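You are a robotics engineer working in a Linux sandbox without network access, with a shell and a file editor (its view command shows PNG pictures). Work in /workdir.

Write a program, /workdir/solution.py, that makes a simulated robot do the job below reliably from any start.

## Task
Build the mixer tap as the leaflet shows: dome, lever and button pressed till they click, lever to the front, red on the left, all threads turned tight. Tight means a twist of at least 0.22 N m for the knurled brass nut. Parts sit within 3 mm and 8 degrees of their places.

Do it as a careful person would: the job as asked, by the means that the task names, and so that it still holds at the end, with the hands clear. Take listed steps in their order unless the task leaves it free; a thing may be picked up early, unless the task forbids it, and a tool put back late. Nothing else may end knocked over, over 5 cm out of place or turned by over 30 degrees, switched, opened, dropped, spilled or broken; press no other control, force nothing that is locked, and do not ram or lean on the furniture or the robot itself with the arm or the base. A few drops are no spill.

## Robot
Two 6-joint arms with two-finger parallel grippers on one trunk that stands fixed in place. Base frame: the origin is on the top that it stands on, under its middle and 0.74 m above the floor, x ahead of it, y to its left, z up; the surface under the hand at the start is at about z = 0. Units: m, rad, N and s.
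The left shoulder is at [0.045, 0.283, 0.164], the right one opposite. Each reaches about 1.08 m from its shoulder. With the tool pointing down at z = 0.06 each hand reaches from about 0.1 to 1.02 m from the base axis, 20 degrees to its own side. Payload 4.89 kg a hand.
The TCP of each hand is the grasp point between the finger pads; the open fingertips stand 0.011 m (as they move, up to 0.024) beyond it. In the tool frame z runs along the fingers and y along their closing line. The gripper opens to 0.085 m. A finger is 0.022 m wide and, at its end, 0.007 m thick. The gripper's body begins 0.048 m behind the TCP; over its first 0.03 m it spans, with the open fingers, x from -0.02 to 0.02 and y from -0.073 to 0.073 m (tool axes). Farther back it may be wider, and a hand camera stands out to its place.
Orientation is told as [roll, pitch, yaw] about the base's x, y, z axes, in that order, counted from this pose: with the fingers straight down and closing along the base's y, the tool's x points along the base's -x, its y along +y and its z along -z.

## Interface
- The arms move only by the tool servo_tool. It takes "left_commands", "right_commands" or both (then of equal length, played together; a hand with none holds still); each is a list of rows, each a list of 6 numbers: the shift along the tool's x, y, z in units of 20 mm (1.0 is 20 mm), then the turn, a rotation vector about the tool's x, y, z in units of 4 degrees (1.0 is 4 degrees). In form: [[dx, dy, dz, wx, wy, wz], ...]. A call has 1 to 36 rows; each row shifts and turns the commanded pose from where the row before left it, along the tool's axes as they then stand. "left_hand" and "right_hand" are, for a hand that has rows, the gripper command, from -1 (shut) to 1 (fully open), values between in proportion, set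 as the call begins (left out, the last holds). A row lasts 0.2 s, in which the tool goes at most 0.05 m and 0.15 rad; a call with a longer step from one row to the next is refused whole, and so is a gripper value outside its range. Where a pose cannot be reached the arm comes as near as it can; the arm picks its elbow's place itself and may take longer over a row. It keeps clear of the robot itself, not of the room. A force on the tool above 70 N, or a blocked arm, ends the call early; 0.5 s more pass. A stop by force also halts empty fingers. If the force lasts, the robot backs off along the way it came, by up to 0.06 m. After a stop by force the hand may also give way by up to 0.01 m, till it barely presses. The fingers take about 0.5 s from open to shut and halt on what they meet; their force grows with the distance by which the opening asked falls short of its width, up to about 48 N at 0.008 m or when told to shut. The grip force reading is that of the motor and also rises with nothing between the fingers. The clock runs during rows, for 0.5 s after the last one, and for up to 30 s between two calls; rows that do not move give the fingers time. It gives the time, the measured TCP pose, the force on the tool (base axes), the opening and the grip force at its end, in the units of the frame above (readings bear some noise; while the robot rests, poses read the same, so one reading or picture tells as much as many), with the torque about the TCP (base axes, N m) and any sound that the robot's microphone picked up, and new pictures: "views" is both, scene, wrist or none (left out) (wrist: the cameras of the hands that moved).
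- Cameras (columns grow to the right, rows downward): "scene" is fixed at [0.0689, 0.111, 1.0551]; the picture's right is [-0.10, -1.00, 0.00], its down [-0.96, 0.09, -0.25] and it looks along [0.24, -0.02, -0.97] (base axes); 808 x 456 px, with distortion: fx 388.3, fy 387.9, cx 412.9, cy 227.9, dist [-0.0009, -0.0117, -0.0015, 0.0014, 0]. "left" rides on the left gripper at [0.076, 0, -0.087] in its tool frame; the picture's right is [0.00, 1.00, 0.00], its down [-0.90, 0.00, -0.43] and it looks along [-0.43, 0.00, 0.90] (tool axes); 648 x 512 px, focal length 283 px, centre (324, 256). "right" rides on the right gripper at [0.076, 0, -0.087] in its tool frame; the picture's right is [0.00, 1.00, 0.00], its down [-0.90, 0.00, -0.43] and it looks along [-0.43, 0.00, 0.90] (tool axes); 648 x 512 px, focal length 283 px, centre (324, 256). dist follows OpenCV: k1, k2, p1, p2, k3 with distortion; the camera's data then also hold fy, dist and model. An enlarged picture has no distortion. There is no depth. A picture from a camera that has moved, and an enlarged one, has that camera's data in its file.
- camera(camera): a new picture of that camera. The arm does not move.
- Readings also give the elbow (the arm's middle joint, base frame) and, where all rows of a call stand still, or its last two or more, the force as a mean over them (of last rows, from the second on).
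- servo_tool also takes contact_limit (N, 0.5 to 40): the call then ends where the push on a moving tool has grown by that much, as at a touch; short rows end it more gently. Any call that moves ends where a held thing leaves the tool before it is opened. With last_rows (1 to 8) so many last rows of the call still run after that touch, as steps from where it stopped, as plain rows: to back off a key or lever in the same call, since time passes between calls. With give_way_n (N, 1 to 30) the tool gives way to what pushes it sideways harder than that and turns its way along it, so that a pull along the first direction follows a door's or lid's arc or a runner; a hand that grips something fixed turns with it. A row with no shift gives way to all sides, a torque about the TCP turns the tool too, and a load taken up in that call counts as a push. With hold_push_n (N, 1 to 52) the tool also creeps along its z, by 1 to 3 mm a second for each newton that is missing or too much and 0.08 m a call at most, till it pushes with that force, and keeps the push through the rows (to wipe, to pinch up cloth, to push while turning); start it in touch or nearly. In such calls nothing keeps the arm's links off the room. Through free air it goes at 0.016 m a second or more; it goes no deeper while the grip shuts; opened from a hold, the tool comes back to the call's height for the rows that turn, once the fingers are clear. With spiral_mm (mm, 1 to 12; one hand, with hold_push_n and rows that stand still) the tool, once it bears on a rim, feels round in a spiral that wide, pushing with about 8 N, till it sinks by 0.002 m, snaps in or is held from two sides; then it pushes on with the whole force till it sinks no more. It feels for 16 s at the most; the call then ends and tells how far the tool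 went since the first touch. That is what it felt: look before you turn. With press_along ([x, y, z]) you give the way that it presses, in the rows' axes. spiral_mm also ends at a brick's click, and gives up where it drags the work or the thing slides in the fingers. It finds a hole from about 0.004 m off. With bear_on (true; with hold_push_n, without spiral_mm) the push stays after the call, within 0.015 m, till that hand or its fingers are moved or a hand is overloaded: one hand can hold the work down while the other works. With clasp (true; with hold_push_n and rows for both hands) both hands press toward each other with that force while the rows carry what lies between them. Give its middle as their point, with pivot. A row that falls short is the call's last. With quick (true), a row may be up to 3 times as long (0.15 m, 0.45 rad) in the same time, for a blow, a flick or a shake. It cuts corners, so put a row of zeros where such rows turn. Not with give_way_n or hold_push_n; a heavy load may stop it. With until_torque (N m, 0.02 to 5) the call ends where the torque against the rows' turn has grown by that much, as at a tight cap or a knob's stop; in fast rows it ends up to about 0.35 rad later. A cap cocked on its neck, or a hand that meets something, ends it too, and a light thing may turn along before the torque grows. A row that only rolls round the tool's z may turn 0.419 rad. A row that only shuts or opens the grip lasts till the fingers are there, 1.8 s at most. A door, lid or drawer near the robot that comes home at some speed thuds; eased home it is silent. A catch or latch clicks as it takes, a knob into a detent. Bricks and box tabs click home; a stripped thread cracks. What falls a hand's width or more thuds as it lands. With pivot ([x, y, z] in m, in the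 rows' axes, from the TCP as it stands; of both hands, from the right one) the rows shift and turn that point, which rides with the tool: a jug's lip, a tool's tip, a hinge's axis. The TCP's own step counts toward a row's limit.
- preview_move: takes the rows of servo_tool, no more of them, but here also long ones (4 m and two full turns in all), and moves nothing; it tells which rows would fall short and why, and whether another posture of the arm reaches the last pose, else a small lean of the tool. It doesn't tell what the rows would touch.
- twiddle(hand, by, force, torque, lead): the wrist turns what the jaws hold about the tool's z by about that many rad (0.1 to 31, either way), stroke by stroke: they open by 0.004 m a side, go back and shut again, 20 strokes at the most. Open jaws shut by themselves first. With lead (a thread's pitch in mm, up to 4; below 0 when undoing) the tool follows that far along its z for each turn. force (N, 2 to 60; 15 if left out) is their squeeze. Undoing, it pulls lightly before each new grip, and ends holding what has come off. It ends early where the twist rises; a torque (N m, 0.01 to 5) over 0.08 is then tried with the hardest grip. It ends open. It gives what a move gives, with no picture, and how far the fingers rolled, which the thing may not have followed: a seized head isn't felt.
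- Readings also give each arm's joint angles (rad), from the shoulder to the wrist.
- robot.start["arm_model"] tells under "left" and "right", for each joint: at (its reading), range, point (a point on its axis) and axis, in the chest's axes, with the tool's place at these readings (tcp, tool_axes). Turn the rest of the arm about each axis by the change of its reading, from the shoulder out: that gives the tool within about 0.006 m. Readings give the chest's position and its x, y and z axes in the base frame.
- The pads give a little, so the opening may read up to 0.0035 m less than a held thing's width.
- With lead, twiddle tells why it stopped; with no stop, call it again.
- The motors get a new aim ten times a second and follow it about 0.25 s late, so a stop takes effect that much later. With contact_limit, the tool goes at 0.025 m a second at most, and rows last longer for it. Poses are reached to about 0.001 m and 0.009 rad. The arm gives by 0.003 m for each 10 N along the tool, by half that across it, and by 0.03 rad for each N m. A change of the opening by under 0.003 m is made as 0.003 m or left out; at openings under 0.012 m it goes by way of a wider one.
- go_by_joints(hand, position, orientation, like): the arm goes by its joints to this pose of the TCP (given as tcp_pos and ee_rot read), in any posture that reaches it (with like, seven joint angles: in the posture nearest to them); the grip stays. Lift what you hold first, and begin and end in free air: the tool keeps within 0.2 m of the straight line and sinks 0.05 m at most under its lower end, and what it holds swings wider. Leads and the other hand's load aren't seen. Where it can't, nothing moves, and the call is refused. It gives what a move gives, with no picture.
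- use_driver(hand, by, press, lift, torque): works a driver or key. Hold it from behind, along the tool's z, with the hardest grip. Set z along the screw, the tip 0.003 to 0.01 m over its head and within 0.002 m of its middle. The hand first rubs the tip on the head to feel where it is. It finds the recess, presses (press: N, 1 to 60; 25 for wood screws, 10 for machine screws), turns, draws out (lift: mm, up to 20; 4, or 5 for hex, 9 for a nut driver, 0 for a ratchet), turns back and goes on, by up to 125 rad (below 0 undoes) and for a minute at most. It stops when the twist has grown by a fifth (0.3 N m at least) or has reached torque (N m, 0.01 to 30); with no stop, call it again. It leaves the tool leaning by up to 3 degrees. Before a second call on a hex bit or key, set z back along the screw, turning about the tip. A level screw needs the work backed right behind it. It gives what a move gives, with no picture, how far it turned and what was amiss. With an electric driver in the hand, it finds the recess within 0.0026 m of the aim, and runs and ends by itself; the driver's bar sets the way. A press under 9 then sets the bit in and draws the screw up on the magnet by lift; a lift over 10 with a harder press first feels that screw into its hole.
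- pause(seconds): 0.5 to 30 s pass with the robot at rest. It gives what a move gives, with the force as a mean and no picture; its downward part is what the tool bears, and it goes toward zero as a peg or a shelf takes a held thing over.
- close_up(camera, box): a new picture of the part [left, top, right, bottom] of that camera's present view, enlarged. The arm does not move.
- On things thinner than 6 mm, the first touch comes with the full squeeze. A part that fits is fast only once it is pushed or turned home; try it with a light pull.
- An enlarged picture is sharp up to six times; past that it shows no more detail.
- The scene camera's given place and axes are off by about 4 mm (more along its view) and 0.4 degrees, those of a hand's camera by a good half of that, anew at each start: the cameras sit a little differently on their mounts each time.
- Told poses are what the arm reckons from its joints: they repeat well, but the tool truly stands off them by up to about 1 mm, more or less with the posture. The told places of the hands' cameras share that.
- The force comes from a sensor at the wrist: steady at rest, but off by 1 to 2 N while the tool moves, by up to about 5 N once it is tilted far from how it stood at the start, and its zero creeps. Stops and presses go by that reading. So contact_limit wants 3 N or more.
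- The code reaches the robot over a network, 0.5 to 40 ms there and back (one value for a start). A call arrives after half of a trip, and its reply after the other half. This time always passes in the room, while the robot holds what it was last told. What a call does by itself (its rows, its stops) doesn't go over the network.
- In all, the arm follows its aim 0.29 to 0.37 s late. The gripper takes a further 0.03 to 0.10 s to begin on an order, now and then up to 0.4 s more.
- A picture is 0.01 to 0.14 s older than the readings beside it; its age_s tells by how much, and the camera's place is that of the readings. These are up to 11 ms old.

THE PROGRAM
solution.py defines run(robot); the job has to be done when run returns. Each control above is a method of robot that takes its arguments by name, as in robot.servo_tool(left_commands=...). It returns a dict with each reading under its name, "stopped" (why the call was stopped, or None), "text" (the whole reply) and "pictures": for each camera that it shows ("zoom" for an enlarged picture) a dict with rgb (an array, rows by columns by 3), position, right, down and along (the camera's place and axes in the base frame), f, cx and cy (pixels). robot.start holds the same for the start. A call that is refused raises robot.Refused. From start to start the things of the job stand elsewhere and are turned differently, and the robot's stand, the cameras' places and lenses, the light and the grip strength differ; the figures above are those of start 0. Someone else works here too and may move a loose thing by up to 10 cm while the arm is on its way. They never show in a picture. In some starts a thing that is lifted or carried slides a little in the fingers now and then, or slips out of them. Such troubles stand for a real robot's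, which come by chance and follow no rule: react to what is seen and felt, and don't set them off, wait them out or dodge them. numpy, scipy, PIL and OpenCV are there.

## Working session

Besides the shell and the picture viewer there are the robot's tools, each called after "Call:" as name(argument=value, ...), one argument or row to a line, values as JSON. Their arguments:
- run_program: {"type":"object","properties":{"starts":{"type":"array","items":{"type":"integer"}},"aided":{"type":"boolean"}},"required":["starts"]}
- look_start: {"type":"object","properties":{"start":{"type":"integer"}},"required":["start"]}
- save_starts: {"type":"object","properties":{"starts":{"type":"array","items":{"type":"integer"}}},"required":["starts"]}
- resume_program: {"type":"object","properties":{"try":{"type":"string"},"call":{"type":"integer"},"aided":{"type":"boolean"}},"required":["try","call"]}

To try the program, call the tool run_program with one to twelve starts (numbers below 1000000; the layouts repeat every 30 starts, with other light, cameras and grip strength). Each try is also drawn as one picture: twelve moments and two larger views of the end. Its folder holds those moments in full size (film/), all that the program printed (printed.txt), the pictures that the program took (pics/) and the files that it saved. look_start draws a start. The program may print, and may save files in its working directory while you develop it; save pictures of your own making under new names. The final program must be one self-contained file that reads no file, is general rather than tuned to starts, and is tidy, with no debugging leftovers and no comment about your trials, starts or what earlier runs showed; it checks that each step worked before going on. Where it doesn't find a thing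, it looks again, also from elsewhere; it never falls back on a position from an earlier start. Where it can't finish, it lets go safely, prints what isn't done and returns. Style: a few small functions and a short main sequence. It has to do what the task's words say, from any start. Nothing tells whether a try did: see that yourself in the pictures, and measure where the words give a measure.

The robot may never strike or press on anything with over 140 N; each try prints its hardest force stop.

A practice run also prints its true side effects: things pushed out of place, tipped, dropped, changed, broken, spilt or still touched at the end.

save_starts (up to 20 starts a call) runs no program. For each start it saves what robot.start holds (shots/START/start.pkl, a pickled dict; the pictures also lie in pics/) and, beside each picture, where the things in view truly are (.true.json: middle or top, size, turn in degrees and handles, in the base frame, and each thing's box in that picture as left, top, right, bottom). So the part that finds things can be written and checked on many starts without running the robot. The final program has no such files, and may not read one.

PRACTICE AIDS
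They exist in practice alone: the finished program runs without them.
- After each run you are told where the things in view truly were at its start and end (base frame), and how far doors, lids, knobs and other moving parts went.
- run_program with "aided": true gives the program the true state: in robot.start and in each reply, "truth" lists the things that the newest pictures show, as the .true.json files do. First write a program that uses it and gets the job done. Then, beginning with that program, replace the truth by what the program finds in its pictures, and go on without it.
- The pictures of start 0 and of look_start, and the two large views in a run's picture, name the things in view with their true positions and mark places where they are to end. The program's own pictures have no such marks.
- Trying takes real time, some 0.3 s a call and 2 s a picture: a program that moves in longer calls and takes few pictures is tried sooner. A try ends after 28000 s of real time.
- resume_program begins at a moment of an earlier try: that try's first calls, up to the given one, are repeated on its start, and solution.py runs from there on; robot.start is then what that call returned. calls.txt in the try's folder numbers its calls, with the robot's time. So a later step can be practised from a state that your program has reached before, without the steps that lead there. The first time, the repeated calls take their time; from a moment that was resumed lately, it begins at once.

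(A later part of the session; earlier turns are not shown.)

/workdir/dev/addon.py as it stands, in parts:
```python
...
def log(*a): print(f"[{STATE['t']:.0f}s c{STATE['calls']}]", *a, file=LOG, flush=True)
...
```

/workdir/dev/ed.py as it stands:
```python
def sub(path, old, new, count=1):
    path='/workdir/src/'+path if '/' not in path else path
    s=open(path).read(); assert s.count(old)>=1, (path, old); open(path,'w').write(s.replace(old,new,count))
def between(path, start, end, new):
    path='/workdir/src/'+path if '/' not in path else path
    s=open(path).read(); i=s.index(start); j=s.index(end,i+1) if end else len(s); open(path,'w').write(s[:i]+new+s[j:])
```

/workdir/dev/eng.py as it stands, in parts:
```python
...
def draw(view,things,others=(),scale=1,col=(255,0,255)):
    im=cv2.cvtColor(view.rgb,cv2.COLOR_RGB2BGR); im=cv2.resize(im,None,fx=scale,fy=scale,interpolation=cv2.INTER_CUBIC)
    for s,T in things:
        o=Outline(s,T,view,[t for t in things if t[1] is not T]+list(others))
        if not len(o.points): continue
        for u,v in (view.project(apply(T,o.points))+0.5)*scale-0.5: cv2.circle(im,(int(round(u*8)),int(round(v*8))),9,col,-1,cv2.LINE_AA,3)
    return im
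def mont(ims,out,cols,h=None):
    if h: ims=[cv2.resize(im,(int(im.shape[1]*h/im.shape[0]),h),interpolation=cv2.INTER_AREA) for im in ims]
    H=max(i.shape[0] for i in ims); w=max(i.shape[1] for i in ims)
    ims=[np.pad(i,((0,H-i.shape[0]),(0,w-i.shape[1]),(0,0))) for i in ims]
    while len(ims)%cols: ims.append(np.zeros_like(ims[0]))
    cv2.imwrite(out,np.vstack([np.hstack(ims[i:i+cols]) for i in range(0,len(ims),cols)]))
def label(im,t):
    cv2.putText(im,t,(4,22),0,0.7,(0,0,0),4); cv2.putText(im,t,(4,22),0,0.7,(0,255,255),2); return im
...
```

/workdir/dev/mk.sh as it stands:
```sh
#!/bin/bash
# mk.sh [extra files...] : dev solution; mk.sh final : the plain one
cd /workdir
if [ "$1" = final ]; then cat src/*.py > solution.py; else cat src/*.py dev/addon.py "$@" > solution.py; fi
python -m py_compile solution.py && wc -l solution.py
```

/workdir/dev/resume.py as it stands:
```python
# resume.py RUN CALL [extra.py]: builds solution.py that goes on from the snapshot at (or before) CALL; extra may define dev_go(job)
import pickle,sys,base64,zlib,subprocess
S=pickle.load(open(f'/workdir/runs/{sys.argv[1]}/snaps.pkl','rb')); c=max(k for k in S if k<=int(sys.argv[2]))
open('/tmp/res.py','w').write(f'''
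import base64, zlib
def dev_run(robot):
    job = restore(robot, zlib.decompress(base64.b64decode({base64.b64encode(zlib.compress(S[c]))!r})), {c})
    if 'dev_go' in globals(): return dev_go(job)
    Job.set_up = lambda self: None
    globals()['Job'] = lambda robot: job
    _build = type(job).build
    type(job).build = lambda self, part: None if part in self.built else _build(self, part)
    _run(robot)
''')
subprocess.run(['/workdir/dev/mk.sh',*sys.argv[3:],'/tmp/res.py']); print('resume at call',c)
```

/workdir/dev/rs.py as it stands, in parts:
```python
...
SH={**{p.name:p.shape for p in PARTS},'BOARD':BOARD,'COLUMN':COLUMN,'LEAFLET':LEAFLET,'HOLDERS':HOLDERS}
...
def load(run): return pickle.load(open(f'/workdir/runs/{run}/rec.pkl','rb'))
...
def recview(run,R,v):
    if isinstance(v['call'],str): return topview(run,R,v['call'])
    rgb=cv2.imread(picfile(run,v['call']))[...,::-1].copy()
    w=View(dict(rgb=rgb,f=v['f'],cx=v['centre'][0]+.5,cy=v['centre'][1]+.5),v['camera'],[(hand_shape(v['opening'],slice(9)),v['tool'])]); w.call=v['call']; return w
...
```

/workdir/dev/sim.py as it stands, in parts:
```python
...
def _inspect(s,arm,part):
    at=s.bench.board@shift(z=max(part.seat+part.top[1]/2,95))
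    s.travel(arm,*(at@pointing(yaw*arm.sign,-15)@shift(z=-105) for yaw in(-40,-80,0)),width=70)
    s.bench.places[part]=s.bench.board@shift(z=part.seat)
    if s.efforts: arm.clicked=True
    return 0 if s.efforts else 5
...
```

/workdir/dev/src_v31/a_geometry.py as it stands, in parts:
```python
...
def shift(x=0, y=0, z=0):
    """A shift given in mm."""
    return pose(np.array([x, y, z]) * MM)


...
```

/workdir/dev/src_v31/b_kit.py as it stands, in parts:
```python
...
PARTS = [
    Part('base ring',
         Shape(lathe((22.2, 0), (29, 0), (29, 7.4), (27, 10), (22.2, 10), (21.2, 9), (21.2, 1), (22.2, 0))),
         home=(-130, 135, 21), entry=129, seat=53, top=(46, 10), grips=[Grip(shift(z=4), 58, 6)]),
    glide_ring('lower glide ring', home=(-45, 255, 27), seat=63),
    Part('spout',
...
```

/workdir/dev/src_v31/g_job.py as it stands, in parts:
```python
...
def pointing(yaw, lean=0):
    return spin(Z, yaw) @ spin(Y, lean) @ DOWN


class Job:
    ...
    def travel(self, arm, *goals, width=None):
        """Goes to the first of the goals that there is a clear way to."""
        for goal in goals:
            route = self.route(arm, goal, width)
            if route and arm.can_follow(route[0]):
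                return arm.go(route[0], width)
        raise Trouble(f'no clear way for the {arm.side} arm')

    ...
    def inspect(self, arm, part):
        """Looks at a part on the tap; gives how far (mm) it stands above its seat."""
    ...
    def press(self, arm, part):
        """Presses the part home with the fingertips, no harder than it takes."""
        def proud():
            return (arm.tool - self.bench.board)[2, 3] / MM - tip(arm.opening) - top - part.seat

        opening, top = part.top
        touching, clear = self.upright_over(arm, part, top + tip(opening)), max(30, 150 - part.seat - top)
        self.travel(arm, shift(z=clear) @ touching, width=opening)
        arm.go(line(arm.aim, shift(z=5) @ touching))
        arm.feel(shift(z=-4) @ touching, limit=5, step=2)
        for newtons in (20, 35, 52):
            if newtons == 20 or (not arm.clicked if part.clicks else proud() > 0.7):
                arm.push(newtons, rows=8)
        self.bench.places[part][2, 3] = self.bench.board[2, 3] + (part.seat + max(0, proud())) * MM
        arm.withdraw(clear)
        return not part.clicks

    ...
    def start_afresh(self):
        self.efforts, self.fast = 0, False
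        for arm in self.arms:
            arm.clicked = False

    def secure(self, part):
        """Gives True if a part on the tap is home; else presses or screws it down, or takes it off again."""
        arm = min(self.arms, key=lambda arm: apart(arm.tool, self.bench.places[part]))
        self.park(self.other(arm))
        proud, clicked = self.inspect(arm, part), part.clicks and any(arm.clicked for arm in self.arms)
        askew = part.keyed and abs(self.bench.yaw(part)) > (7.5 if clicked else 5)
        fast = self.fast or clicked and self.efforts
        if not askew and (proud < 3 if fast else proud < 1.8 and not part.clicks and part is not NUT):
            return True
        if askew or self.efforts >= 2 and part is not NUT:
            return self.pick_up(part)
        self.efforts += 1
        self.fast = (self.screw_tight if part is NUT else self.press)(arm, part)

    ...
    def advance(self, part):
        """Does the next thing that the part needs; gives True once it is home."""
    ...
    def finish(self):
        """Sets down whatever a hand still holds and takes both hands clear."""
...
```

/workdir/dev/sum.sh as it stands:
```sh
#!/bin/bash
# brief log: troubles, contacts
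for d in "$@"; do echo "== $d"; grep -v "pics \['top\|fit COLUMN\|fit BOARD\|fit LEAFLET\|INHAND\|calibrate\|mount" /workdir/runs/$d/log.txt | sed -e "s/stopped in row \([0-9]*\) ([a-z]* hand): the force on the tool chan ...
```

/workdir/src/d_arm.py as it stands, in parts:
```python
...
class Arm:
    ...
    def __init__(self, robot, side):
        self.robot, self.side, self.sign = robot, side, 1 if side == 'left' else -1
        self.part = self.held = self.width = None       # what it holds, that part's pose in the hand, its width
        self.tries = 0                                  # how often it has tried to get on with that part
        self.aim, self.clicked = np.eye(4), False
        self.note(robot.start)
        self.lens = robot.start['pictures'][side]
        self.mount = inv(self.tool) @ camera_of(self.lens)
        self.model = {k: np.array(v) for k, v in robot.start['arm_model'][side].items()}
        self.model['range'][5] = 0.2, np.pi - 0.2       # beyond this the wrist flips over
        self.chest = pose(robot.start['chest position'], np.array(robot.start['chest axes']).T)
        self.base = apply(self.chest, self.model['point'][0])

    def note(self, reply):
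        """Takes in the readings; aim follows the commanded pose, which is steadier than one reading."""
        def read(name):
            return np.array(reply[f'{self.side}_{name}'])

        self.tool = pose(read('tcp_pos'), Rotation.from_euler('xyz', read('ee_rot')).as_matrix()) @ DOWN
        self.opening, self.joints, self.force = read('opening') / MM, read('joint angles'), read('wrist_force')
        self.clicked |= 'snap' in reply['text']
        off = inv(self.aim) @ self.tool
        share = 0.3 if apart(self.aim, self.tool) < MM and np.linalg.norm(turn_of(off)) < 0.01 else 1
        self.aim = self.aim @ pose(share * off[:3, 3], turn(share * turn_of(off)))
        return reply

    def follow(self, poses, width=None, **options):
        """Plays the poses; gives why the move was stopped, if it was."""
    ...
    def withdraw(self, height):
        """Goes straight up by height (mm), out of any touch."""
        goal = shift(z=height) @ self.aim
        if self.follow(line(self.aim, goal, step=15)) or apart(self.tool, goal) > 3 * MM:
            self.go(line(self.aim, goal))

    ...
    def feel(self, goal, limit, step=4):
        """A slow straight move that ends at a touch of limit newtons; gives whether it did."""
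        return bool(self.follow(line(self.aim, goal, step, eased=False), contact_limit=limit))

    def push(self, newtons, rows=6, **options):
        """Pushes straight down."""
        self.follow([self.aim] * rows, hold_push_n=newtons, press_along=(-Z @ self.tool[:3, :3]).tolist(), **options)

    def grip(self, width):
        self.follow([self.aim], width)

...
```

```bash
cd /workdir && python dev/snaps.py dome '03[1-4]_*' | cut -c5-; python dev/snaps.py lever '03[1-4]_*' | cut -c5-; cat > /tmp/e.py <<'E'
exec(open('/workdir/dev/ed.py').read())
between('g_job.py','        for newtons in (20, 35, 52):','        self.bench.places[part][2, 3]','''        clicks = arm.clicks
        for newtons in (20, 35, 52):
            arm.push(newtons, rows=8)
            if arm.clicks > clicks if part.clicks else proud() < 0.7:
                break
''')
sub('g_job.py',"            arm.clicked = False","            arm.clicks = 0")
sub('g_job.py',"any(arm.clicked for arm in self.arms)","any(arm.clicks for arm in self.arms)")
sub('d_arm.py',"self.aim, self.clicked = np.eye(4), False","self.aim, self.clicks = np.eye(4), 0")
sub('d_arm.py',"self.clicked |= 'snap' in reply['text']","self.clicks += 'snap' in reply['text']")
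E
python /tmp/e.py; sed -i 's/arm.clicked=True/arm.clicks=1/' dev/sim.py; cat > /tmp/x.py <<'E'
def dev_go(job):
    job.arms[1].clicks = 1
    while not job.advance(PARTS[8]): pass
    job.finish()
E
python dev/resume.py 034_start45 324 /tmp/x.py
```

```text
start14 7@152.1F-1 10/3@144.5F0 18@144.0F1 p=6.64 5@171.6F1 20@164.9F19*SNAP* p=0.51
start19 7@149.3F-0 18@139.9F16 p=1.81 5@166.4F2 20@165.8F20 35@164.8F37*SNAP* @165.0F1 p=0.51
start21 7@149.1F0 18@139.7F15 p=1.88 5@166.4F2 20@165.2F18*SNAP* p=1.03
start22 7@149.0F1 18@139.4F18 p=1.94 5@166.3F2 20@164.6F20*SNAP* p=0.96
start23 7@148.1F-0 18@141.6F-0 p=4.2 5@168.5F0 20@167.3F5 35@165.1F35*SNAP* @179.8F-0 p=0.57
start27 7@148.9F-0 18@139.3F3 p=1.95 5@166.9F2 20@165.3F21*SNAP* @172.9F0 p=0.68
start17 7@148.6F-0 18@139.4F13 p=1.71 5@166.4F1 20@165.1F19*SNAP* p=0.47
start20 7@149.4F-0 18@138.2F13*SNAP* p=0.66 5@165.7F1 20@165.7F19 @185.7F-1 p=0.98
start25 7@148.7F-0 18@138.4F12*SNAP* p=0.78 5@165.5F1 20@165.1F19 p=0.85
start29 7@149.4F-0 18@139.5F15 p=1.84 5@166.2F1 20@165.1F20*SNAP* @185.7F-0 p=0.37
start30 7@148.6F0 18@139.2F15 p=1.6 5@166.7F1 20@164.9F20*SNAP* p=0.57
start40 7@148.7F-1 18@141.2F-1 p=3.44 5@168.0F-0 20@165.3F20*SNAP* p=1.24
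start31 7@148.9F-0 18@139.4F14 p=1.63 5@166.6F0 20@164.9F19*SNAP* p=0.46
start32 7@150.5F3 18@139.9F16 p=1.54 5@166.6F2 20@164.9F20*SNAP* p=0.43
start34 7@148.2F0 18@138.3F14 p=1.41 5@166.4F1 20@164.8F20*SNAP* p=0.32
start35 7@151.9F1 18@144.7F0 p=7.88 5@172.9F1 20@172.3F19 35@165.3F33*SNAP* @181.8F1 p=0.87
start36 7@150.2F2 18@138.0F15*SNAP* p=0.48 5@165.2F1 20@164.9F19 p=0.53
start68 7@153.6F0 10/3@139.3F2 18@139.1F14 p=1.46 5@166.5F2 20@165.1F19*SNAP* p=0.34
start37 7@148.5F-0 18@138.9F1 p=1.79 5@166.4F1 20@164.8F20*SNAP* p=0.69
start39 7@150.0F-0 18@140.4F16 p=2.08 5@166.6F1 20@165.1F19*SNAP* p=0.75
start42 7@148.7F-1 18@139.1F14 p=1.58 5@166.7F0 20@164.9F20*SNAP* p=0.68
start43 7@149.1F0 18@139.2F15 p=1.69 5@166.8F1 20@165.7F19*SNAP* p=0.69
start45 7@148.0F0 18@143.4F0 p=5.77 5@167.0F0 20@165.0F20*SNAP* @185.7F0 p=0.39
start46 7@149.4F-0 18@139.5F15 p=1.57 5@166.3F1 20@165.1F20*SNAP* @172.4F0 p=0.53
start14 7@181.7F-1 10/3@173.4F1 18@173.2F13 p=1.03 5@194.5F1 20@194.3F20 35@193.2F36*SNAP* p=-0.08
start19 7@178.4F-1 18@173.0F12 p=1.49 5@194.4F1 20@194.2F19 35@192.9F36*SNAP* p=0.11
start21 7@178.9F0 18@173.2F13 p=0.68 5@194.1F3 20@193.8F22 35@192.8F34*SNAP* p=-0.44
start22 7@177.5F-1 18@172.9F10 p=0.92 5@194.4F2 20@194.1F20 35@192.9F34*SNAP* p=0.03
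start23 7@179.2F-0 18@172.8F12 p=0.59 5@194.5F1 20@194.1F21 35@193.0F35*SNAP* p=-0.65
start27 7@178.5F-1 18@172.6F13 p=0.57 5@194.7F1 20@193.4F21*SNAP* p=-0.44
start17 7@178.0F-2 18@172.6F12 p=0.64 5@194.5F1 20@194.3F21 35@193.3F35*SNAP* p=-0.74
start20 7@178.8F-1 18@173.9F12 p=1.09 5@194.6F1 20@194.4F22 35@193.6F36*SNAP* p=-0.0
start25 7@178.9F-1 18@173.5F14 p=0.29 5@194.8F1 20@194.5F19 35@194.4F35 52@193.3F52*SNAP* p=-0.14
start29 7@181.8F-1 18@173.5F12 p=0.96 5@194.4F1 20@194.1F19 35@194.0F35 52@192.9F51*SNAP* p=0.03
start30 7@178.3F-0 18@172.7F12 p=1.05 5@194.4F1 20@193.4F18*SNAP* p=-0.08
start40 7@178.0F-1 18@173.0F14 p=1.3 5@194.7F1 20@193.4F18*SNAP* p=0.23
start31 7@179.1F-1 18@172.4F13 p=0.33 5@194.6F1 20@194.3F19 35@193.3F35*SNAP* p=-0.8
start32 7@178.8F-1 18@173.1F12 p=0.75 5@194.5F1 20@193.2F19*SNAP* p=-0.03
start34 7@178.0F-1 18@172.2F12 p=0.84 5@194.2F1 20@194.0F21 35@193.8F35 52@193.0F53*SNAP* p=-0.38
start35 7@178.0F-1 18@172.9F12 p=1.2 5@194.6F2 20@194.2F20 35@193.4F36*SNAP* p=0.12
start36 7@182.4F1 10/3@174.2F2 18@173.7F13 p=0.8 5@194.3F1 20@193.9F21 35@193.0F35*SNAP* p=-0.22
start68 7@182.6F-1 10/3@173.6F2 18@173.5F14 p=0.55 5@194.4F2 20@194.1F21 35@193.1F36*SNAP* p=-0.76
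start37 7@177.4F-1 18@171.2F13 p=0.33 5@194.3F0 20@193.0F20*SNAP* p=-0.4
start39 7@178.3F-1 18@172.9F13 p=1.6 5@194.6F2 20@194.3F20 35@193.4F35*SNAP* p=0.3
start42 7@179.1F-2 18@174.3F12 p=0.84 5@194.4F-0 20@194.1F22 35@192.9F36*SNAP* p=-0.52
start43 7@178.2F-1 18@173.2F13 p=1.15 5@194.5F2 20@194.3F20 35@193.4F36*SNAP* p=0.14
start45 7@178.2F-1 18@172.7F12 p=0.87 5@194.2F1 20@194.0F20 35@193.8F34 52@192.8F52*SNAP* p=0.02
start46 7@180.3F4 18@172.1F1 p=0.83 5@194.1F1 20@193.8F20 35@192.9F34*SNAP* p=-0.43
1639 solution.py
resume at call 311
```

```bash
cd /workdir && python -c "
import pickle; print(list(pickle.load(open('runs/034_start45/snaps.pkl','rb')))[-6:])"; python dev/resume.py 034_start45 326 /tmp/x.py; sed -n '320,327p' runs/034_start45/calls.txt
```

```text
[299, 303, 311, 325, 335, 360]
1639 solution.py
resume at call 325
320 592.6 s servo_tool
321 593.9 s servo_tool
322 594.8 s servo_tool
323 596.3 s servo_tool
324 597.9 s servo_tool
325 598.8 s servo_tool
326 598.9 s preview_move
327 601.0 s servo_tool
```

Call:
resume_program(
  try="034_start45",
  call=325,
  aided=true,
)

```text
start 45: the program ran to its end; ended at 622 s after 17 calls; force stops 0; side effects: none; picture: runs/035_start45/film.png
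truly, at the start (base frame, m): tap base ring middle [0.255, 0.155, 0.026], turned -90.0 degrees; glide ring middle [0.25, 0.275, 0.029], turned -90.0 degrees; tap spout middle [0.386, 0.185, 0.049], turned -90.0 degrees; glide ring middle [0.34, 0.275, 0.029], turned -90.0 degrees; tap cartridge middle [0.48, -0.337, 0.017], turned -3.0 degrees; knurled brass nut middle [0.35, -0.13, 0.026], turned -90.0 degrees; tap dome middle [0.445, -0.13, 0.032], turned -90.0 degrees; tap lever middle [0.404, -0.235, 0.038], turned -90.0 degrees; hot and cold button middle [0.255, -0.225, 0.029], turned -90.0 degrees; tap leaflet middle [0.651, 0.11, 0.133], turned -89.0 degrees; tap body middle [0.385, 0.02, 0.072], turned -90.0 degrees; tap kit board middle [0.34, 0.02, 0.023], turned -90.0 degrees
truly, at the end (base frame, m): tap base ring middle [0.385, 0.02, 0.058], turned -90.0 degrees; glide ring middle [0.385, 0.02, 0.113], turned -90.0 degrees; tap spout middle [0.319, 0.019, 0.1], turned -90.0 degrees; glide ring middle [0.385, 0.02, 0.065], turned -91.0 degrees; tap dome middle [0.385, 0.02, 0.129], turned -88.0 degrees; tap lever middle [0.349, 0.019, 0.163], turned -90.0 degrees; hot and cold button middle [0.385, 0.02, 0.172], turned -90.0 degrees; tap leaflet middle [0.651, 0.11, 0.133], turned -89.0 degrees; tap body middle [0.385, 0.02, 0.072], turned -90.0 degrees
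```

```bash
cd /workdir && dev/sum.sh $(ls runs | tail -1) | cut -c1-170
```

```text
== 035_start45
[0s c325] inspect right button
[601s c328] fit button q=0.91 d=[ 0.16 -0.07 0.79] dr=[-0.02 -0.13 0.43] mid [385.1 19.86 171.54] yaw 0.5 tilt 0.1 TRUE [385. 20. 172.] yaw 0 tilt 0 pics [328]
[601s c328] fit button q=0.91 d=[ 0.13 -0.1 -1.16] dr=[-0.02 -0.12 0.44] mid [385.07 19.84 171.59] yaw 0.5 tilt 0.1 TRUE [385. 20. 172.] yaw 0 tilt 0 pics [328]
[601s c328] -> proud 0.79
[601s c328] press right button
[607s c332] {lim: 5} [385.2 20. 203.4] F [-0.1, -0.5, 1.4] w 0.0 ["TOUCH5
[609s c333] {push: 20} [385.2 20.1 203.1] F [-3.3, -3.4, 19.5] w 0.0 []
[611s c334] {push: 35} [385.3 20.2 202.9] F [-5.6, -5.6, 33.6] w 0.0 []
[614s c335] {push: 52} [385.3 20.3 202.7] F [-8.6, -8.2, 51.5] w 0.0 []
[616s c337] inspect right button
[618s c340] fit button q=0.88 d=[0.31 0.02 0.82] dr=[ 0.06 -0.05 -0.02] mid [385.26 19.95 171.57] yaw 0.5 tilt 0.1 TRUE [385. 20. 172.] yaw 0 tilt 0 pics [340]
[618s c340] fit button q=0.88 d=[ 0.28 -0.02 -1.1 ] dr=[ 0.04 -0.11 -0.05] mid [385.23 19.91 171.64] yaw 0.5 tilt 0.1 TRUE [385. 20. 172.] yaw 0 tilt 0 pics [340]
[618s c340] -> proud 0.82
[618s c340] finish
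[622s c342] cpu 2 rss 205
```

```bash
cd /workdir && cat > /tmp/x.py <<'E'
def dev_go(job):
    arm, part = job.arms[1], PARTS[8]
    job.inspect(arm, part)
    T = job.bench.places[part]; tool = T @ shift(z=31.5) @ pointing(45)
    job.travel(arm, shift(z=40) @ tool, width=30); arm.feel(tool, limit=8); arm.grip(0)
    for k in range(5):
        arm.follow([shift(z=0.5) @ arm.aim] * 3); log('PULL', arm.tool[:3, 3] * 1e3, arm.force, arm.opening)
        if arm.force[2] < -4: break
    arm.grip(30); arm.withdraw(40); job.inspect(arm, part); job.finish()
E
python dev/resume.py 034_start45 326 /tmp/x.py
```

```text
1644 solution.py
resume at call 325
```

Call:
resume_program(
  try="034_start45",
  call=325,
  aided=true,
)

```text
start 45: the program ran to its end; ended at 625 s after 18 calls; force stops 0; side effects: none; picture: runs/036_start45/film.png
truly, at the start (base frame, m): tap base ring middle [0.255, 0.155, 0.026], turned -90.0 degrees; glide ring middle [0.25, 0.275, 0.029], turned -90.0 degrees; tap spout middle [0.386, 0.185, 0.049], turned -90.0 degrees; glide ring middle [0.34, 0.275, 0.029], turned -90.0 degrees; tap cartridge middle [0.48, -0.337, 0.017], turned -3.0 degrees; knurled brass nut middle [0.35, -0.13, 0.026], turned -90.0 degrees; tap dome middle [0.445, -0.13, 0.032], turned -90.0 degrees; tap lever middle [0.404, -0.235, 0.038], turned -90.0 degrees; hot and cold button middle [0.255, -0.225, 0.029], turned -90.0 degrees; tap leaflet middle [0.651, 0.11, 0.133], turned -89.0 degrees; tap body middle [0.385, 0.02, 0.072], turned -90.0 degrees; tap kit board middle [0.34, 0.02, 0.023], turned -90.0 degrees
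truly, at the end (base frame, m): tap base ring middle [0.385, 0.02, 0.058], turned -90.0 degrees; glide ring middle [0.385, 0.02, 0.113], turned -90.0 degrees; tap spout middle [0.318, 0.019, 0.1], turned -90.0 degrees; glide ring middle [0.385, 0.02, 0.065], turned -91.0 degrees; tap dome middle [0.385, 0.02, 0.129], turned -88.0 degrees; tap lever middle [0.349, 0.019, 0.163], turned -90.0 degrees; hot and cold button middle [0.385, 0.02, 0.172], turned -90.0 degrees; tap leaflet middle [0.651, 0.11, 0.133], turned -89.0 degrees; tap body middle [0.385, 0.02, 0.072], turned -90.0 degrees
```

```bash
cd /workdir && dev/sum.sh $(ls runs | tail -1) | grep -v " fit " | cut -c1-170
```

```text
== 036_start45
[0s c325] inspect right button
[601s c328] -> proud 0.9
[607s c331] {lim: 8} [385.3 19.7 196.5] F [-0.6, -0.4, 0.8] w 30.0 []
[609s c333] PULL [385.1 19.9 196.7] [-1.5 0.8 0.8] 18.1
[611s c334] PULL [385.1 19.9 196.7] [-0.4 0. -2.1] 18.1
[613s c335] PULL [385.1 19.9 196.7] [-0.8 0. -2.8] 18.1
[614s c336] PULL [385.1 19.9 196.7] [-0.5 -0.1 -5.8] 18.1
[618s c338] inspect right button
[620s c341] -> proud 0.57
[620s c341] finish
[624s c343] cpu 2 rss 204
```

```bash
cd /workdir && cp -r src dev/src_v37 && dev/mk.sh
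```

```text
1625 solution.py
```

Call:
run_program(
  starts=[48,54,56,58,63,71],
  aided=false,
)

```text
start 48: the program ran to its end; ended at 620 s after 361 calls; force stops 0; side effects: none; picture: runs/037_start48/film.png
truly, at the start (base frame, m): tap base ring middle [0.205, 0.205, 0.026], turned -90.0 degrees; tap spout middle [0.393, 0.318, 0.049], turned 7.0 degrees; glide ring middle [0.29, 0.325, 0.029], turned -90.0 degrees; tap cartridge middle [0.141, 0.051, 0.046], turned -98.0 degrees; knurled brass nut middle [0.3, -0.08, 0.026], turned -90.0 degrees; tap dome middle [0.395, -0.08, 0.032], turned -90.0 degrees; tap lever middle [0.354, -0.185, 0.038], turned -90.0 degrees; hot and cold button middle [0.205, -0.175, 0.029], turned -90.0 degrees; tap leaflet middle [0.59, 0.128, 0.133], turned -92.0 degrees; tap body middle [0.335, 0.07, 0.072], turned -90.0 degrees
truly, at the end (base frame, m): tap base ring middle [0.335, 0.069, 0.058], turned -90.0 degrees; glide ring middle [0.335, 0.07, 0.113], turned -89.0 degrees; tap spout middle [0.269, 0.069, 0.1], turned -89.0 degrees; glide ring middle [0.335, 0.069, 0.065], turned -90.0 degrees; tap dome middle [0.335, 0.07, 0.129], turned -90.0 degrees; tap lever middle [0.299, 0.07, 0.163], turned -91.0 degrees; hot and cold button middle [0.335, 0.07, 0.171], turned -91.0 degrees; tap leaflet middle [0.59, 0.128, 0.133], turned -92.0 degrees; tap body middle [0.335, 0.07, 0.072], turned -90.0 degrees
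upper glide ring: it lies differently than it seemed
The tap is built.

start 54: the program ran to its end; ended at 819 s after 441 calls; force stops 0; side effects: none; picture: runs/037_start54/film.png
truly, at the start (base frame, m): tap base ring middle [0.205, 0.105, 0.026], turned -90.0 degrees; glide ring middle [0.2, 0.225, 0.029], turned -90.0 degrees; tap spout middle [0.425, 0.195, 0.032], turned 27.0 degrees; glide ring middle [0.29, 0.225, 0.029], turned -90.0 degrees; tap cartridge middle [0.211, -0.1, 0.046], turned 13.0 degrees; knurled brass nut middle [0.3, -0.18, 0.026], turned -90.0 degrees; tap dome middle [0.395, -0.18, 0.032], turned -90.0 degrees; tap lever middle [0.354, -0.285, 0.038], turned -90.0 degrees; hot and cold button middle [0.205, -0.275, 0.029], turned -90.0 degrees; tap leaflet middle [0.6, -0.088, 0.133], turned -88.0 degrees; tap body middle [0.335, -0.03, 0.072], turned -90.0 degrees; tap kit board middle [0.29, -0.03, 0.023], turned -90.0 degrees
truly, at the end (base frame, m): tap base ring middle [0.335, -0.03, 0.058], turned -90.0 degrees; glide ring middle [0.335, -0.03, 0.113], turned -92.0 degrees; tap spout middle [0.269, -0.029, 0.101], turned -91.0 degrees; glide ring middle [0.335, -0.03, 0.065], turned -94.0 degrees; tap dome middle [0.335, -0.03, 0.129], turned -90.0 degrees; tap lever middle [0.299, -0.03, 0.163], turned -90.0 degrees; hot and cold button middle [0.335, -0.03, 0.171], turned -90.0 degrees; tap leaflet middle [0.6, -0.088, 0.133], turned -88.0 degrees; tap body middle [0.335, -0.03, 0.072], turned -90.0 degrees
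cartridge: the fingers missed it
The tap is built.

start 56: the program ran to its end; ended at 648 s after 364 calls; force stops 0; side effects: none; picture: runs/037_start56/film.png
truly, at the start (base frame, m): tap base ring middle [0.205, 0.155, 0.026], turned -90.0 degrees; glide ring middle [0.2, 0.275, 0.029], turned -90.0 degrees; tap spout middle [0.336, 0.185, 0.049], turned -90.0 degrees; glide ring middle [0.29, 0.275, 0.029], turned -90.0 degrees; tap cartridge middle [0.081, 0.055, 0.018], turned 88.0 degrees; knurled brass nut middle [0.3, -0.13, 0.026], turned -90.0 degrees; tap dome middle [0.395, -0.13, 0.032], turned -90.0 degrees; tap lever middle [0.354, -0.235, 0.038], turned -90.0 degrees; hot and cold button middle [0.205, -0.225, 0.029], turned -90.0 degrees; tap leaflet middle [0.605, -0.102, 0.133], turned -87.0 degrees
truly, at the end (base frame, m): tap base ring middle [0.335, 0.02, 0.058], turned -89.0 degrees; tap spout middle [0.268, 0.02, 0.1], turned -90.0 degrees; glide ring middle [0.335, 0.02, 0.065], turned -89.0 degrees; tap dome middle [0.335, 0.02, 0.129], turned -90.0 degrees; tap lever middle [0.299, 0.02, 0.163], turned -89.0 degrees; hot and cold button middle [0.335, 0.02, 0.171], turned -89.0 degrees; tap leaflet middle [0.605, -0.102, 0.133], turned -87.0 degrees
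The tap is built.

start 58: the program ran to its end; ended at 653 s after 369 calls; force stops 0; side effects: none; picture: runs/037_start58/film.png
truly, at the start (base frame, m): tap base ring middle [0.205, 0.105, 0.026], turned -90.0 degrees; glide ring middle [0.2, 0.225, 0.029], turned -90.0 degrees; tap spout middle [0.378, 0.252, 0.032], turned 173.0 degrees; glide ring middle [0.29, 0.225, 0.029], turned -90.0 degrees; knurled brass nut middle [0.3, -0.18, 0.026], turned -90.0 degrees; tap dome middle [0.395, -0.18, 0.032], turned -90.0 degrees; tap lever middle [0.354, -0.285, 0.038], turned -90.0 degrees; hot and cold button middle [0.205, -0.275, 0.029], turned -90.0 degrees; tap leaflet middle [0.579, 0.049, 0.133], turned -89.0 degrees; tap body middle [0.335, -0.03, 0.072], turned -90.0 degrees
truly, at the end (base frame, m): tap base ring middle [0.335, -0.03, 0.058], turned -90.0 degrees; glide ring middle [0.335, -0.03, 0.113], turned -90.0 degrees; tap spout middle [0.269, -0.03, 0.1], turned -91.0 degrees; glide ring middle [0.335, -0.03, 0.065], turned -90.0 degrees; tap dome middle [0.335, -0.03, 0.129], turned -90.0 degrees; tap lever middle [0.299, -0.03, 0.163], turned -90.0 degrees; hot and cold button middle [0.335, -0.03, 0.171], turned -90.0 degrees; tap leaflet middle [0.579, 0.049, 0.133], turned -89.0 degrees; tap body middle [0.335, -0.03, 0.072], turned -90.0 degrees
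The tap is built.

start 63: the program ran to its end; ended at 640 s after 359 calls; force stops 2, the hardest at 112 N; side effects: none; picture: runs/037_start63/film.png
truly, at the start (base frame, m): tap base ring middle [0.255, 0.155, 0.026], turned -90.0 degrees; glide ring middle [0.25, 0.275, 0.029], turned -90.0 degrees; tap spout middle [0.386, 0.185, 0.049], turned -90.0 degrees; glide ring middle [0.34, 0.275, 0.029], turned -90.0 degrees; tap cartridge middle [0.307, -0.21, 0.046], turned 82.0 degrees; knurled brass nut middle [0.35, -0.13, 0.026], turned -90.0 degrees; tap dome middle [0.445, -0.13, 0.032], turned -90.0 degrees; tap lever middle [0.404, -0.235, 0.038], turned -90.0 degrees; hot and cold button middle [0.255, -0.225, 0.029], turned -90.0 degrees; tap body middle [0.385, 0.02, 0.072], turned -90.0 degrees; tap leaflet middle [0.632, -0.074, 0.133], turned -96.0 degrees; tap kit board middle [0.34, 0.02, 0.023], turned -90.0 degrees
truly, at the end (base frame, m): tap base ring middle [0.385, 0.02, 0.058], turned -89.0 degrees; glide ring middle [0.385, 0.02, 0.113], turned -91.0 degrees; tap spout middle [0.319, 0.019, 0.1], turned -89.0 degrees; glide ring middle [0.385, 0.02, 0.065], turned -89.0 degrees; tap dome middle [0.385, 0.02, 0.129], turned -90.0 degrees; tap lever middle [0.349, 0.019, 0.163], turned -89.0 degrees; hot and cold button middle [0.386, 0.02, 0.171], turned -89.0 degrees; tap leaflet middle [0.632, -0.074, 0.133], turned -96.0 degrees; tap body middle [0.385, 0.02, 0.072], turned -90.0 degrees
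The tap is built.

start 71: the program ran to its end; ended at 624 s after 356 calls; force stops 0; side effects: none; picture: runs/037_start71/film.png
truly, at the start (base frame, m): tap base ring middle [0.255, 0.055, 0.026], turned -90.0 degrees; glide ring middle [0.25, 0.175, 0.029], turned -90.0 degrees; tap spout middle [0.386, 0.085, 0.049], turned -90.0 degrees; glide ring middle [0.34, 0.175, 0.029], turned -90.0 degrees; tap cartridge middle [0.211, -0.205, 0.046], turned 82.0 degrees; knurled brass nut middle [0.35, -0.23, 0.026], turned -90.0 degrees; tap dome middle [0.445, -0.23, 0.032], turned -90.0 degrees; tap lever middle [0.404, -0.335, 0.038], turned -90.0 degrees; hot and cold button middle [0.255, -0.325, 0.029], turned -90.0 degrees; tap leaflet middle [0.644, -0.187, 0.133], turned -88.0 degrees; tap body middle [0.385, -0.08, 0.072], turned -90.0 degrees; tap kit board middle [0.34, -0.08, 0.023], turned -90.0 degrees
truly, at the end (base frame, m): tap base ring middle [0.385, -0.08, 0.058], turned -90.0 degrees; glide ring middle [0.385, -0.08, 0.113], turned -90.0 degrees; tap spout middle [0.319, -0.079, 0.1], turned -91.0 degrees; glide ring middle [0.385, -0.08, 0.065], turned -90.0 degrees; tap dome middle [0.385, -0.08, 0.129], turned -90.0 degrees; tap lever middle [0.349, -0.081, 0.163], turned -88.0 degrees; hot and cold button middle [0.385, -0.08, 0.171], turned -88.0 degrees; tap leaflet middle [0.644, -0.187, 0.133], turned -88.0 degrees; tap body middle [0.385, -0.08, 0.072], turned -90.0 degrees; tap kit board middle [0.34, -0.08, 0.023], turned -90.0 degrees
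The tap is built.
```

```bash
cd /workdir; grep -a -n -i "force\|70 N\|blocked" runs/037_start63/log.txt | grep -v "changed by" | cut -c1-330; dev/sum.sh 037_start63 | grep -a -B8 -A8 -i " 70 N\|over\b\|exceed" | cut -c1-200 | head -50
```

```text
176:[492s c246]     servo_tool {'hold_push_n': 52} [384.3  18.7 173.2] F [0.8, 0.4, 3.2] w 25.2 ['stopped in row 4 (right hand): the force on the tool passed its limit at 70 N (the readings are from after the stop); the commanded pose is now the measured one']
188:[507s c257]     servo_tool {'hold_push_n': 52} [384.8  19.6 165.3] F [0.6, 0.0, 4.3] w 28.8 ['heard: snap', 'stopped in row 5 (right hand): the force on the tool passed its limit at 112 N (the readings are from after the stop); the commanded pose is now the meas
[481s c239] fit dome q=0.41 d=[0.94 1.28 1.06] dr=[ 1.19 -0.26 0. ] mid [385.62 21.04 134.6 ] yaw 0.9 tilt 1.2 pics [239]
[481s c239] fit dome q=0.80 d=[-0.73 -1.12 2.5 ] dr=[-5.05 4.71 -0. ] mid [385.03 20.04 137.94] yaw 0.7 tilt 6.9 pics [239]
[481s c239] fit dome q=0.80 d=[-0.75 -1.14 0.53] dr=[-5.07 4.73 -0. ] mid [385.01 20.01 137.98] yaw 0.7 tilt 6.9 pics [239]
[481s c239] -> proud 8.53
[481s c239] press right dome
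[487s c243] {lim: 5} [384.1 18.9 173.8] F [1.5, 0.4, 1.8] w 27.7 ["TOUCH5
[489s c244] {push: 20} [384. 18.6 173.2] F [-2.1, -3.1, 20.1] w 28.3 []
[491s c245] {push: 35} [384. 18.6 172.9] F [-4.3, -5.8, 35.0] w 27.2 []
[492s c246] {push: 52} [384.3 18.7 173.2] F [0.8, 0.4, 3.2] w 25.2 [' the force on the tool passed its limit at 70 N (the readings are from after the stop); the commanded
[494s c247] inspect right dome
[496s c250] fit dome q=0.30 d=[ 0.12 -0.18 -1.02] dr=[ 0.48 -1.56 -0. ] mid [384.51 19.73 128.51] yaw 0.9 tilt 1.6 pics [250]
[496s c250] fit dome q=0.34 d=[0.64 0.93 1.84] dr=[ 1.85 -0.86 -0. ] mid [385.19 20.53 133.37] yaw 0.9 tilt 2.0 pics [250]
[496s c250] fit dome q=0.44 d=[ 1.41 2.09 -0.06] dr=[2.24 0.09 0. ] mid [386.17 21.61 133.47] yaw 0.9 tilt 2.2 pics [250]
[496s c250] fit dome q=0.80 d=[-0.5 -0.74 1.75] dr=[-4.3 4.2 -0. ] mid [385.15 20.25 137.22] yaw 0.8 tilt 6.0 pics [250]
[496s c250] fit dome q=0.80 d=[-0.51 -0.75 -0.22] dr=[-4.3 4.2 -0. ] mid [385.14 20.23 137.24] yaw 0.8 tilt 6.0 pics [250]
[496s c250] -> proud 7.75
[496s c250] press right dome
```

```bash
cd /workdir && dev/sum.sh 037_start63 | sed -n '/pick_up dome/,/pick_up lever/p' | grep -v "q=0.[234]" | cut -c1-175; grep -a "dome.*INHAND" runs/037_start63/log.txt | cut -c1-150; for r in 031_start14 031_start23 033_start35 034_start45 032_start40; do echo == $r; dev/sum.sh $r | sed -n '/pick_up dome/,/press/p' | grep -v "q=0.[234]" | cut -c1-150 | tail -n +4;  grep -a "dome.*INHAND" runs/$r/log.txt | cut -c1-150; done
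```

```text
[447s c215] pick_up dome
[454s c218] fit dome q=0.85 d=[-2.3 -1.04 0.38] dr=[-0.31 -0.01 0. ] mid [ 444.8 -130.22 32.42] yaw 0.9 tilt 0.3 pics [218]
[454s c218] fit dome q=0.85 d=[-2.3 -1.04 0.38] dr=[-0.31 -0.01 0. ] mid [ 444.8 -130.22 32.43] yaw 0.9 tilt 0.3 pics [218]
[454s c219] take right dome grasp [-0. -0. 21.4] r[ 0. -0. 45.] open 69 b=True
[458s c221] {lim: 8} [ 444.7 -129.8 41.2] F [1.0, -0.5, 0.4] w 70.8 []
[460s c222] -> held [ 0.17 -0.31 21.58] r[-0.09 -0.04 45.1 ] w 56.8 lean 0
[461s c223] put_on right
[464s c227] fit nut q=0.70 d=[-0.03 -0.43 -2.13] dr=[-0.41 0.2 1.78] mid [384.73 19.64 123.2 ] yaw 2.7 tilt 0.5 pics [227]
[470s c231] {lim: 7} [385.6 20.3 152.8] F [0.7, -0.1, 0.7] w 56.8 ["TOUCH7
[474s c232] {push: 10, sp: 3} [385.1 19.9 146.5] F [1.1, 0.2, 1.9] w 56.8 [': [-0.0008, -0.0006, -0.0059]', ' it sank and bears again, or is held from two sides; the comm
[476s c233] {lim: 18} [385. 19.9 145.8] F [1.2, 0.2, 0.6] w 56.8 ["TOUCH5
[479s c236] inspect right dome
[481s c239] fit dome q=0.80 d=[-0.73 -1.12 2.5 ] dr=[-5.05 4.71 -0. ] mid [385.03 20.04 137.94] yaw 0.7 tilt 6.9 pics [239]
[481s c239] fit dome q=0.80 d=[-0.75 -1.14 0.53] dr=[-5.07 4.73 -0. ] mid [385.01 20.01 137.98] yaw 0.7 tilt 6.9 pics [239]
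[481s c239] -> proud 8.53
[481s c239] press right dome
[487s c243] {lim: 5} [384.1 18.9 173.8] F [1.5, 0.4, 1.8] w 27.7 ["TOUCH5
[489s c244] {push: 20} [384. 18.6 173.2] F [-2.1, -3.1, 20.1] w 28.3 []
[491s c245] {push: 35} [384. 18.6 172.9] F [-4.3, -5.8, 35.0] w 27.2 []
[492s c246] {push: 52} [384.3 18.7 173.2] F [0.8, 0.4, 3.2] w 25.2 [' the force on the tool passed its limit at 70 N (the readings are from after the stop); the commanded
[494s c247] inspect right dome
[496s c250] fit dome q=0.80 d=[-0.5 -0.74 1.75] dr=[-4.3 4.2 -0. ] mid [385.15 20.25 137.22] yaw 0.8 tilt 6.0 pics [250]
[496s c250] fit dome q=0.80 d=[-0.51 -0.75 -0.22] dr=[-4.3 4.2 -0. ] mid [385.14 20.23 137.24] yaw 0.8 tilt 6.0 pics [250]
[496s c250] -> proud 7.75
[496s c250] press right dome
[501s c254] {lim: 5} [384.5 19.4 172.8] F [0.9, -0.6, 1.8] w 28.3 ["TOUCH5
[503s c255] {push: 20} [384.7 19.3 172.1] F [-2.8, -3.2, 19.6] w 28.8 []
[506s c256] {push: 35} [384.8 19. 172. ] F [-4.9, -6.2, 34.2] w 26.3 []
[507s c257] {push: 52} [384.8 19.6 165.3] F [0.6, 0.0, 4.3] w 28.8 ['heard: snap', ' the force on the tool passed its limit at 112 N (the readings are from after the stop
[508s c258] inspect right dome
[510s c261] fit dome q=0.80 d=[-0.07 -0.56 0.38] dr=[-0.13 -0.39 -0. ] mid [384.58 19.49 129.92] yaw 0.9 tilt 0.4 pics [261]
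[510s c261] fit dome q=0.80 d=[-0.07 -0.56 -1.61] dr=[-0.13 -0.38 -0. ] mid [384.57 19.49 129.93] yaw 0.9 tilt 0.4 pics [261]
[510s c261] -> proud 0.38
[510s c261] pick_up lever
[464s c226]   fit dome q=0.80 INHAND d=[ 0.22  0.65 -0.04] dr=[ 0.41 -0.25  0.  ] at [ 0.4   0.34 21.54] pics [226]
[464s c226]   fit dome q=0.80 INHAND d=[ 0.23  0.65 -0.04] dr=[ 0.41 -0.25  0.  ] at [ 0.4   0.34 21.54] pics [226]
== 031_start14
[453s c228] take right dome grasp [-0. -0. 21.4] r[ 0. -0. 45.] open 69 b=True
[457s c230] {lim: 8} [ 395.1 -130.5 40.3] F [-0.4, -0.6, 0.3] w 70.0 []
[458s c231] -> held [ 0.13 0.67 21.27] r[-0.1 0.06 45.21] w 56.8 lean 0
[460s c232] put_on right
[463s c236] fit nut q=0.76 d=[ 0.08 -0.21 -1.97] dr=[-0.61 0.24 1.03] mid [334.59 19.83 122.85] yaw 1.1 tilt 0.7 pics [236]
[468s c240] {lim: 7} [335.2 20.4 152.1] F [-0.6, -0.2, -0.7] w 56.8 ["TOUCH6
[477s c241] {push: 10, sp: 3} [334.7 19.6 144.5] F [-1.4, 0.9, 0.3] w 56.8 [': [-0.0003, -0.0005, -0.0032]', ' it sank and bears again, or is held fro
[478s c242] {lim: 18} [334.6 19.5 144. ] F [-0.2, 0.3, 0.6] w 56.8 ["TOUCH4
[482s c245] inspect right dome
[484s c248] fit dome q=0.81 d=[-0.31 -0.65 4.63] dr=[-3.75 3.47 -0. ] mid [334.94 20.14 135.61] yaw 0.2 tilt 5.1 pics [248]
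[484s c248] fit dome q=0.83 d=[-0.32 -0.66 2.64] dr=[-3.72 3.5 0. ] mid [334.93 20.13 135.62] yaw 0.2 tilt 5.1 pics [248]
[484s c248] fit dome q=0.83 d=[-0.33 -0.67 0.66] dr=[-3.73 3.5 -0. ] mid [334.92 20.12 135.64] yaw 0.2 tilt 5.1 pics [248]
[484s c248] -> proud 6.64
[484s c248] press right dome
[463s c235]   fit dome q=0.82 INHAND d=[ 0.28 -0.51  0.44] dr=[ 0.33 -0.16  0.  ] at [ 0.4   0.16 21.71] pics [235]
[463s c235]   fit dome q=0.82 INHAND d=[ 0.28 -0.51  0.44] dr=[ 0.33 -0.17 -0.  ] at [ 0.4   0.15 21.71] pics [235]
== 031_start23
[447s c218] take right dome grasp [-0. -0. 21.4] r[ 0. -0. 45.] open 69 b=True
[451s c220] {lim: 8} [446.1 -80.5 40.5] F [-0.9, -0.1, -0.5] w 69.6 []
[453s c221] -> held [ 0.59 0.35 21.19] r[ 0.02 0.17 45.13] w 56.8 lean 0
[454s c222] put_on right
[458s c226] fit nut q=0.76 d=[-0.43 -0.35 -1.65] dr=[-0.19 -0.23 2.25] mid [385.17 69.92 123.32] yaw 2.2 tilt 0.3 pics [226]
[463s c230] {lim: 7} [385.5 70.3 148.1] F [-0.4, -1.0, -0.2] w 56.8 []
[465s c231] {lim: 18} [385.2 70.1 141.6] F [-1.2, -0.4, -0.5] w 56.8 ["TOUCH6
[469s c234] inspect right dome
[471s c237] fit dome q=0.84 d=[-0.86 -1.13 2.2 ] dr=[-3.03 2.59 -0. ] mid [385.35 69.79 133.34] yaw -0.1 tilt 4.0 pics [237]
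[471s c237] fit dome q=0.84 d=[-0.86 -1.14 0.21] dr=[-3.03 2.6 -0. ] mid [385.35 69.78 133.35] yaw -0.1 tilt 4.0 pics [237]
[471s c237] -> proud 4.2
[471s c237] press right dome
[458s c225]   fit dome q=0.81 INHAND d=[-0.11 -0.46  0.25] dr=[ 0.45 -0.04  0.  ] at [ 0.47 -0.11 21.44] pics [225]
[458s c225]   fit dome q=0.81 INHAND d=[-0.12 -0.46  0.26] dr=[ 0.45 -0.04  0.  ] at [ 0.47 -0.11 21.44] pics [225]
== 033_start35
[562s c278] take right dome grasp [-0. -0. 21.4] r[ 0. -0. 45.] open 69 b=True
[566s c280] {lim: 8} [ 446.1 -130.5 40.8] F [-0.1, 0.5, 0.7] w 70.0 []
[568s c281] -> held [ 0.64 0.36 21.67] r[-0.08 0.15 45.14] w 56.8 lean 0
[569s c282] put_on right
[572s c286] fit nut q=0.73 d=[-0.12 -0.19 -1.54] dr=[-0.42 0.19 0.29] mid [385.6 19.71 123.49] yaw 0.2 tilt 0.5 pics [286]
[578s c290] {lim: 7} [386.5 20.3 151.9] F [-0.6, -0.4, 0.9] w 56.8 ["TOUCH7
[580s c291] {lim: 18} [386. 20. 144.7] F [0.2, 0.3, 0.1] w 56.5 ["TOUCH6
[584s c294] inspect right dome
[586s c297] fit dome q=0.84 d=[-0.87 -0.9 1.88] dr=[-3.79 3.87 -0. ] mid [385.68 19.79 137.05] yaw -0.2 tilt 5.4 pics [297]
[586s c297] fit dome q=0.84 d=[-0.88 -0.91 -0.1 ] dr=[-3.8 3.88 0. ] mid [385.67 19.78 137.07] yaw -0.2 tilt 5.4 pics [297]
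[586s c297] -> proud 7.88
[586s c297] press right dome
[572s c285]   fit dome q=0.77 INHAND d=[ 0.06 -0.33 -0.22] dr=[ 0.36 -0.25 -0.  ] at [ 0.7   0.04 21.45] pics [285]
[572s c285]   fit dome q=0.77 INHAND d=[ 0.06 -0.33 -0.22] dr=[ 0.36 -0.25 -0.  ] at [ 0.7   0.04 21.45] pics [285]
== 034_start45
[479s c235] take right dome grasp [-0. -0. 21.4] r[ 0. -0. 45.] open 69 b=True
[484s c237] {lim: 8} [ 445. -130.5 40.6] F [-0.4, -0.1, 0.2] w 70.0 []
[485s c238] -> held [-0.21 0.26 21.89] r[ 0.25 0.21 44.88] w 56.8 lean 1
[487s c239] put_on right
[490s c243] fit nut q=0.74 d=[-0.48 -0.28 -1.63] dr=[-0.52 0.48 2.15] mid [384.54 19.72 123.11] yaw 1.7 tilt 0.7 pics [243]
[496s c247] {lim: 7} [384.6 19.5 148. ] F [-0.5, -1.5, 0.1] w 56.8 []
[498s c248] {lim: 18} [384.8 19.5 143.4] F [-0.3, -1.2, 0.4] w 56.8 ["TOUCH6
[501s c251] inspect right dome
[503s c254] fit dome q=0.81 d=[-0.71 -0.69 3.7 ] dr=[-3.73 3.12 -0. ] mid [384.95 20.06 134.6 ] yaw -0.5 tilt 4.9 pics [254]
[503s c254] fit dome q=0.86 d=[-0.74 -0.73 1.76] dr=[-3.81 3.18 -0. ] mid [384.93 20.04 134.65] yaw -0.5 tilt 5.0 pics [254]
[503s c254] fit dome q=0.86 d=[-0.75 -0.74 -0.23] dr=[-3.82 3.18 -0. ] mid [384.92 20.03 134.66] yaw -0.5 tilt 5.0 pics [254]
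[503s c254] -> proud 5.77
[503s c254] press right dome
[490s c242]   fit dome q=0.77 INHAND d=[ 0.23 -0.41 -0.27] dr=[ 0.2  -0.42 -0.  ] at [ 0.03 -0.16 21.63] pics [242]
[490s c242]   fit dome q=0.77 INHAND d=[ 0.24 -0.42 -0.27] dr=[ 0.19 -0.42  0.  ] at [ 0.04 -0.16 21.62] pics [242]
== 032_start40
[493s c248] take right dome grasp [-0. -0. 21.4] r[ 0. -0. 45.] open 69 b=True
[497s c250] {lim: 8} [ 395.4 -129.4 41.4] F [0.3, 0.3, -0.5] w 70.0 []
[498s c251] -> held [ 0.79 -0.14 21.46] r[-0.06 0.03 45.15] w 56.8 lean 0
[500s c252] put_on right
[503s c256] fit nut q=0.74 d=[ 0.08 -0.38 -1.21] dr=[-0.3 -0.17 2.35] mid [334.94 20.28 124. ] yaw 2.1 tilt 0.3 pics [256]
[508s c260] {lim: 7} [335.7 20.4 148.7] F [-0.7, -0.1, -0.6] w 56.8 []
[510s c261] {lim: 18} [335.1 20.4 141.2] F [-0.4, 0.0, -0.6] w 56.8 ["TOUCH6
[513s c264] inspect right dome
[516s c267] fit dome q=0.85 d=[-0.46 -1.19 3.43] dr=[-2.59 2.46 0. ] mid [334.96 20. 132.81] yaw -0.3 tilt 3.6 pics [267]
[516s c267] fit dome q=0.85 d=[-0.47 -1.2 1.44] dr=[-2.6 2.46 -0. ] mid [334.95 19.99 132.82] yaw -0.3 tilt 3.6 pics [267]
[516s c267] fit dome q=0.85 d=[-0.48 -1.2 -0.55] dr=[-2.6 2.47 -0. ] mid [334.95 19.99 132.83] yaw -0.3 tilt 3.6 pics [267]
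[516s c267] -> proud 3.44
[516s c267] press right dome
[503s c255]   fit dome q=0.84 INHAND d=[-0.23  0.53  0.23] dr=[ 0.41 -0.25 -0.  ] at [ 0.56  0.39 21.69] pics [255]
[503s c255]   fit dome q=0.84 INHAND d=[-0.23  0.53  0.23] dr=[ 0.41 -0.25 -0.  ] at [ 0.56  0.39 21.69] pics [255]
```

```bash
cd /workdir && cat > /tmp/p.py <<'E'
exec(open('/workdir/dev/rs.py').read())
run='037_start63'; R=load(run); ims=[]
cs=list(dict.fromkeys(r['views'][0]['call'] for r in R if r['kind'] in('fit','fit_part') and r['name'] in('dome','nut') and isinstance(r['views'][0]['call'],int)))[-6:]
print(cs)
for c in cs:
    rr=[r for r in R if r['kind'] in('fit','fit_part') and r['views'][0]['call']==c]; r=max(rr,key=lambda r:r['q'])
    v=recview(run,R,r['views'][0]); o=[(SH[n],U) for n,U in r['others'] if n in SH]
    ims.append(label(draw(v,[(SH[r['name']],r['T'])],o),f"{c} {r['name']} {r['q']:.2f}"))
mont(ims,'/tmp/m.png',3,380)
E
python /tmp/p.py
```

```text
[218, 226, 227, 239, 250, 261]
```

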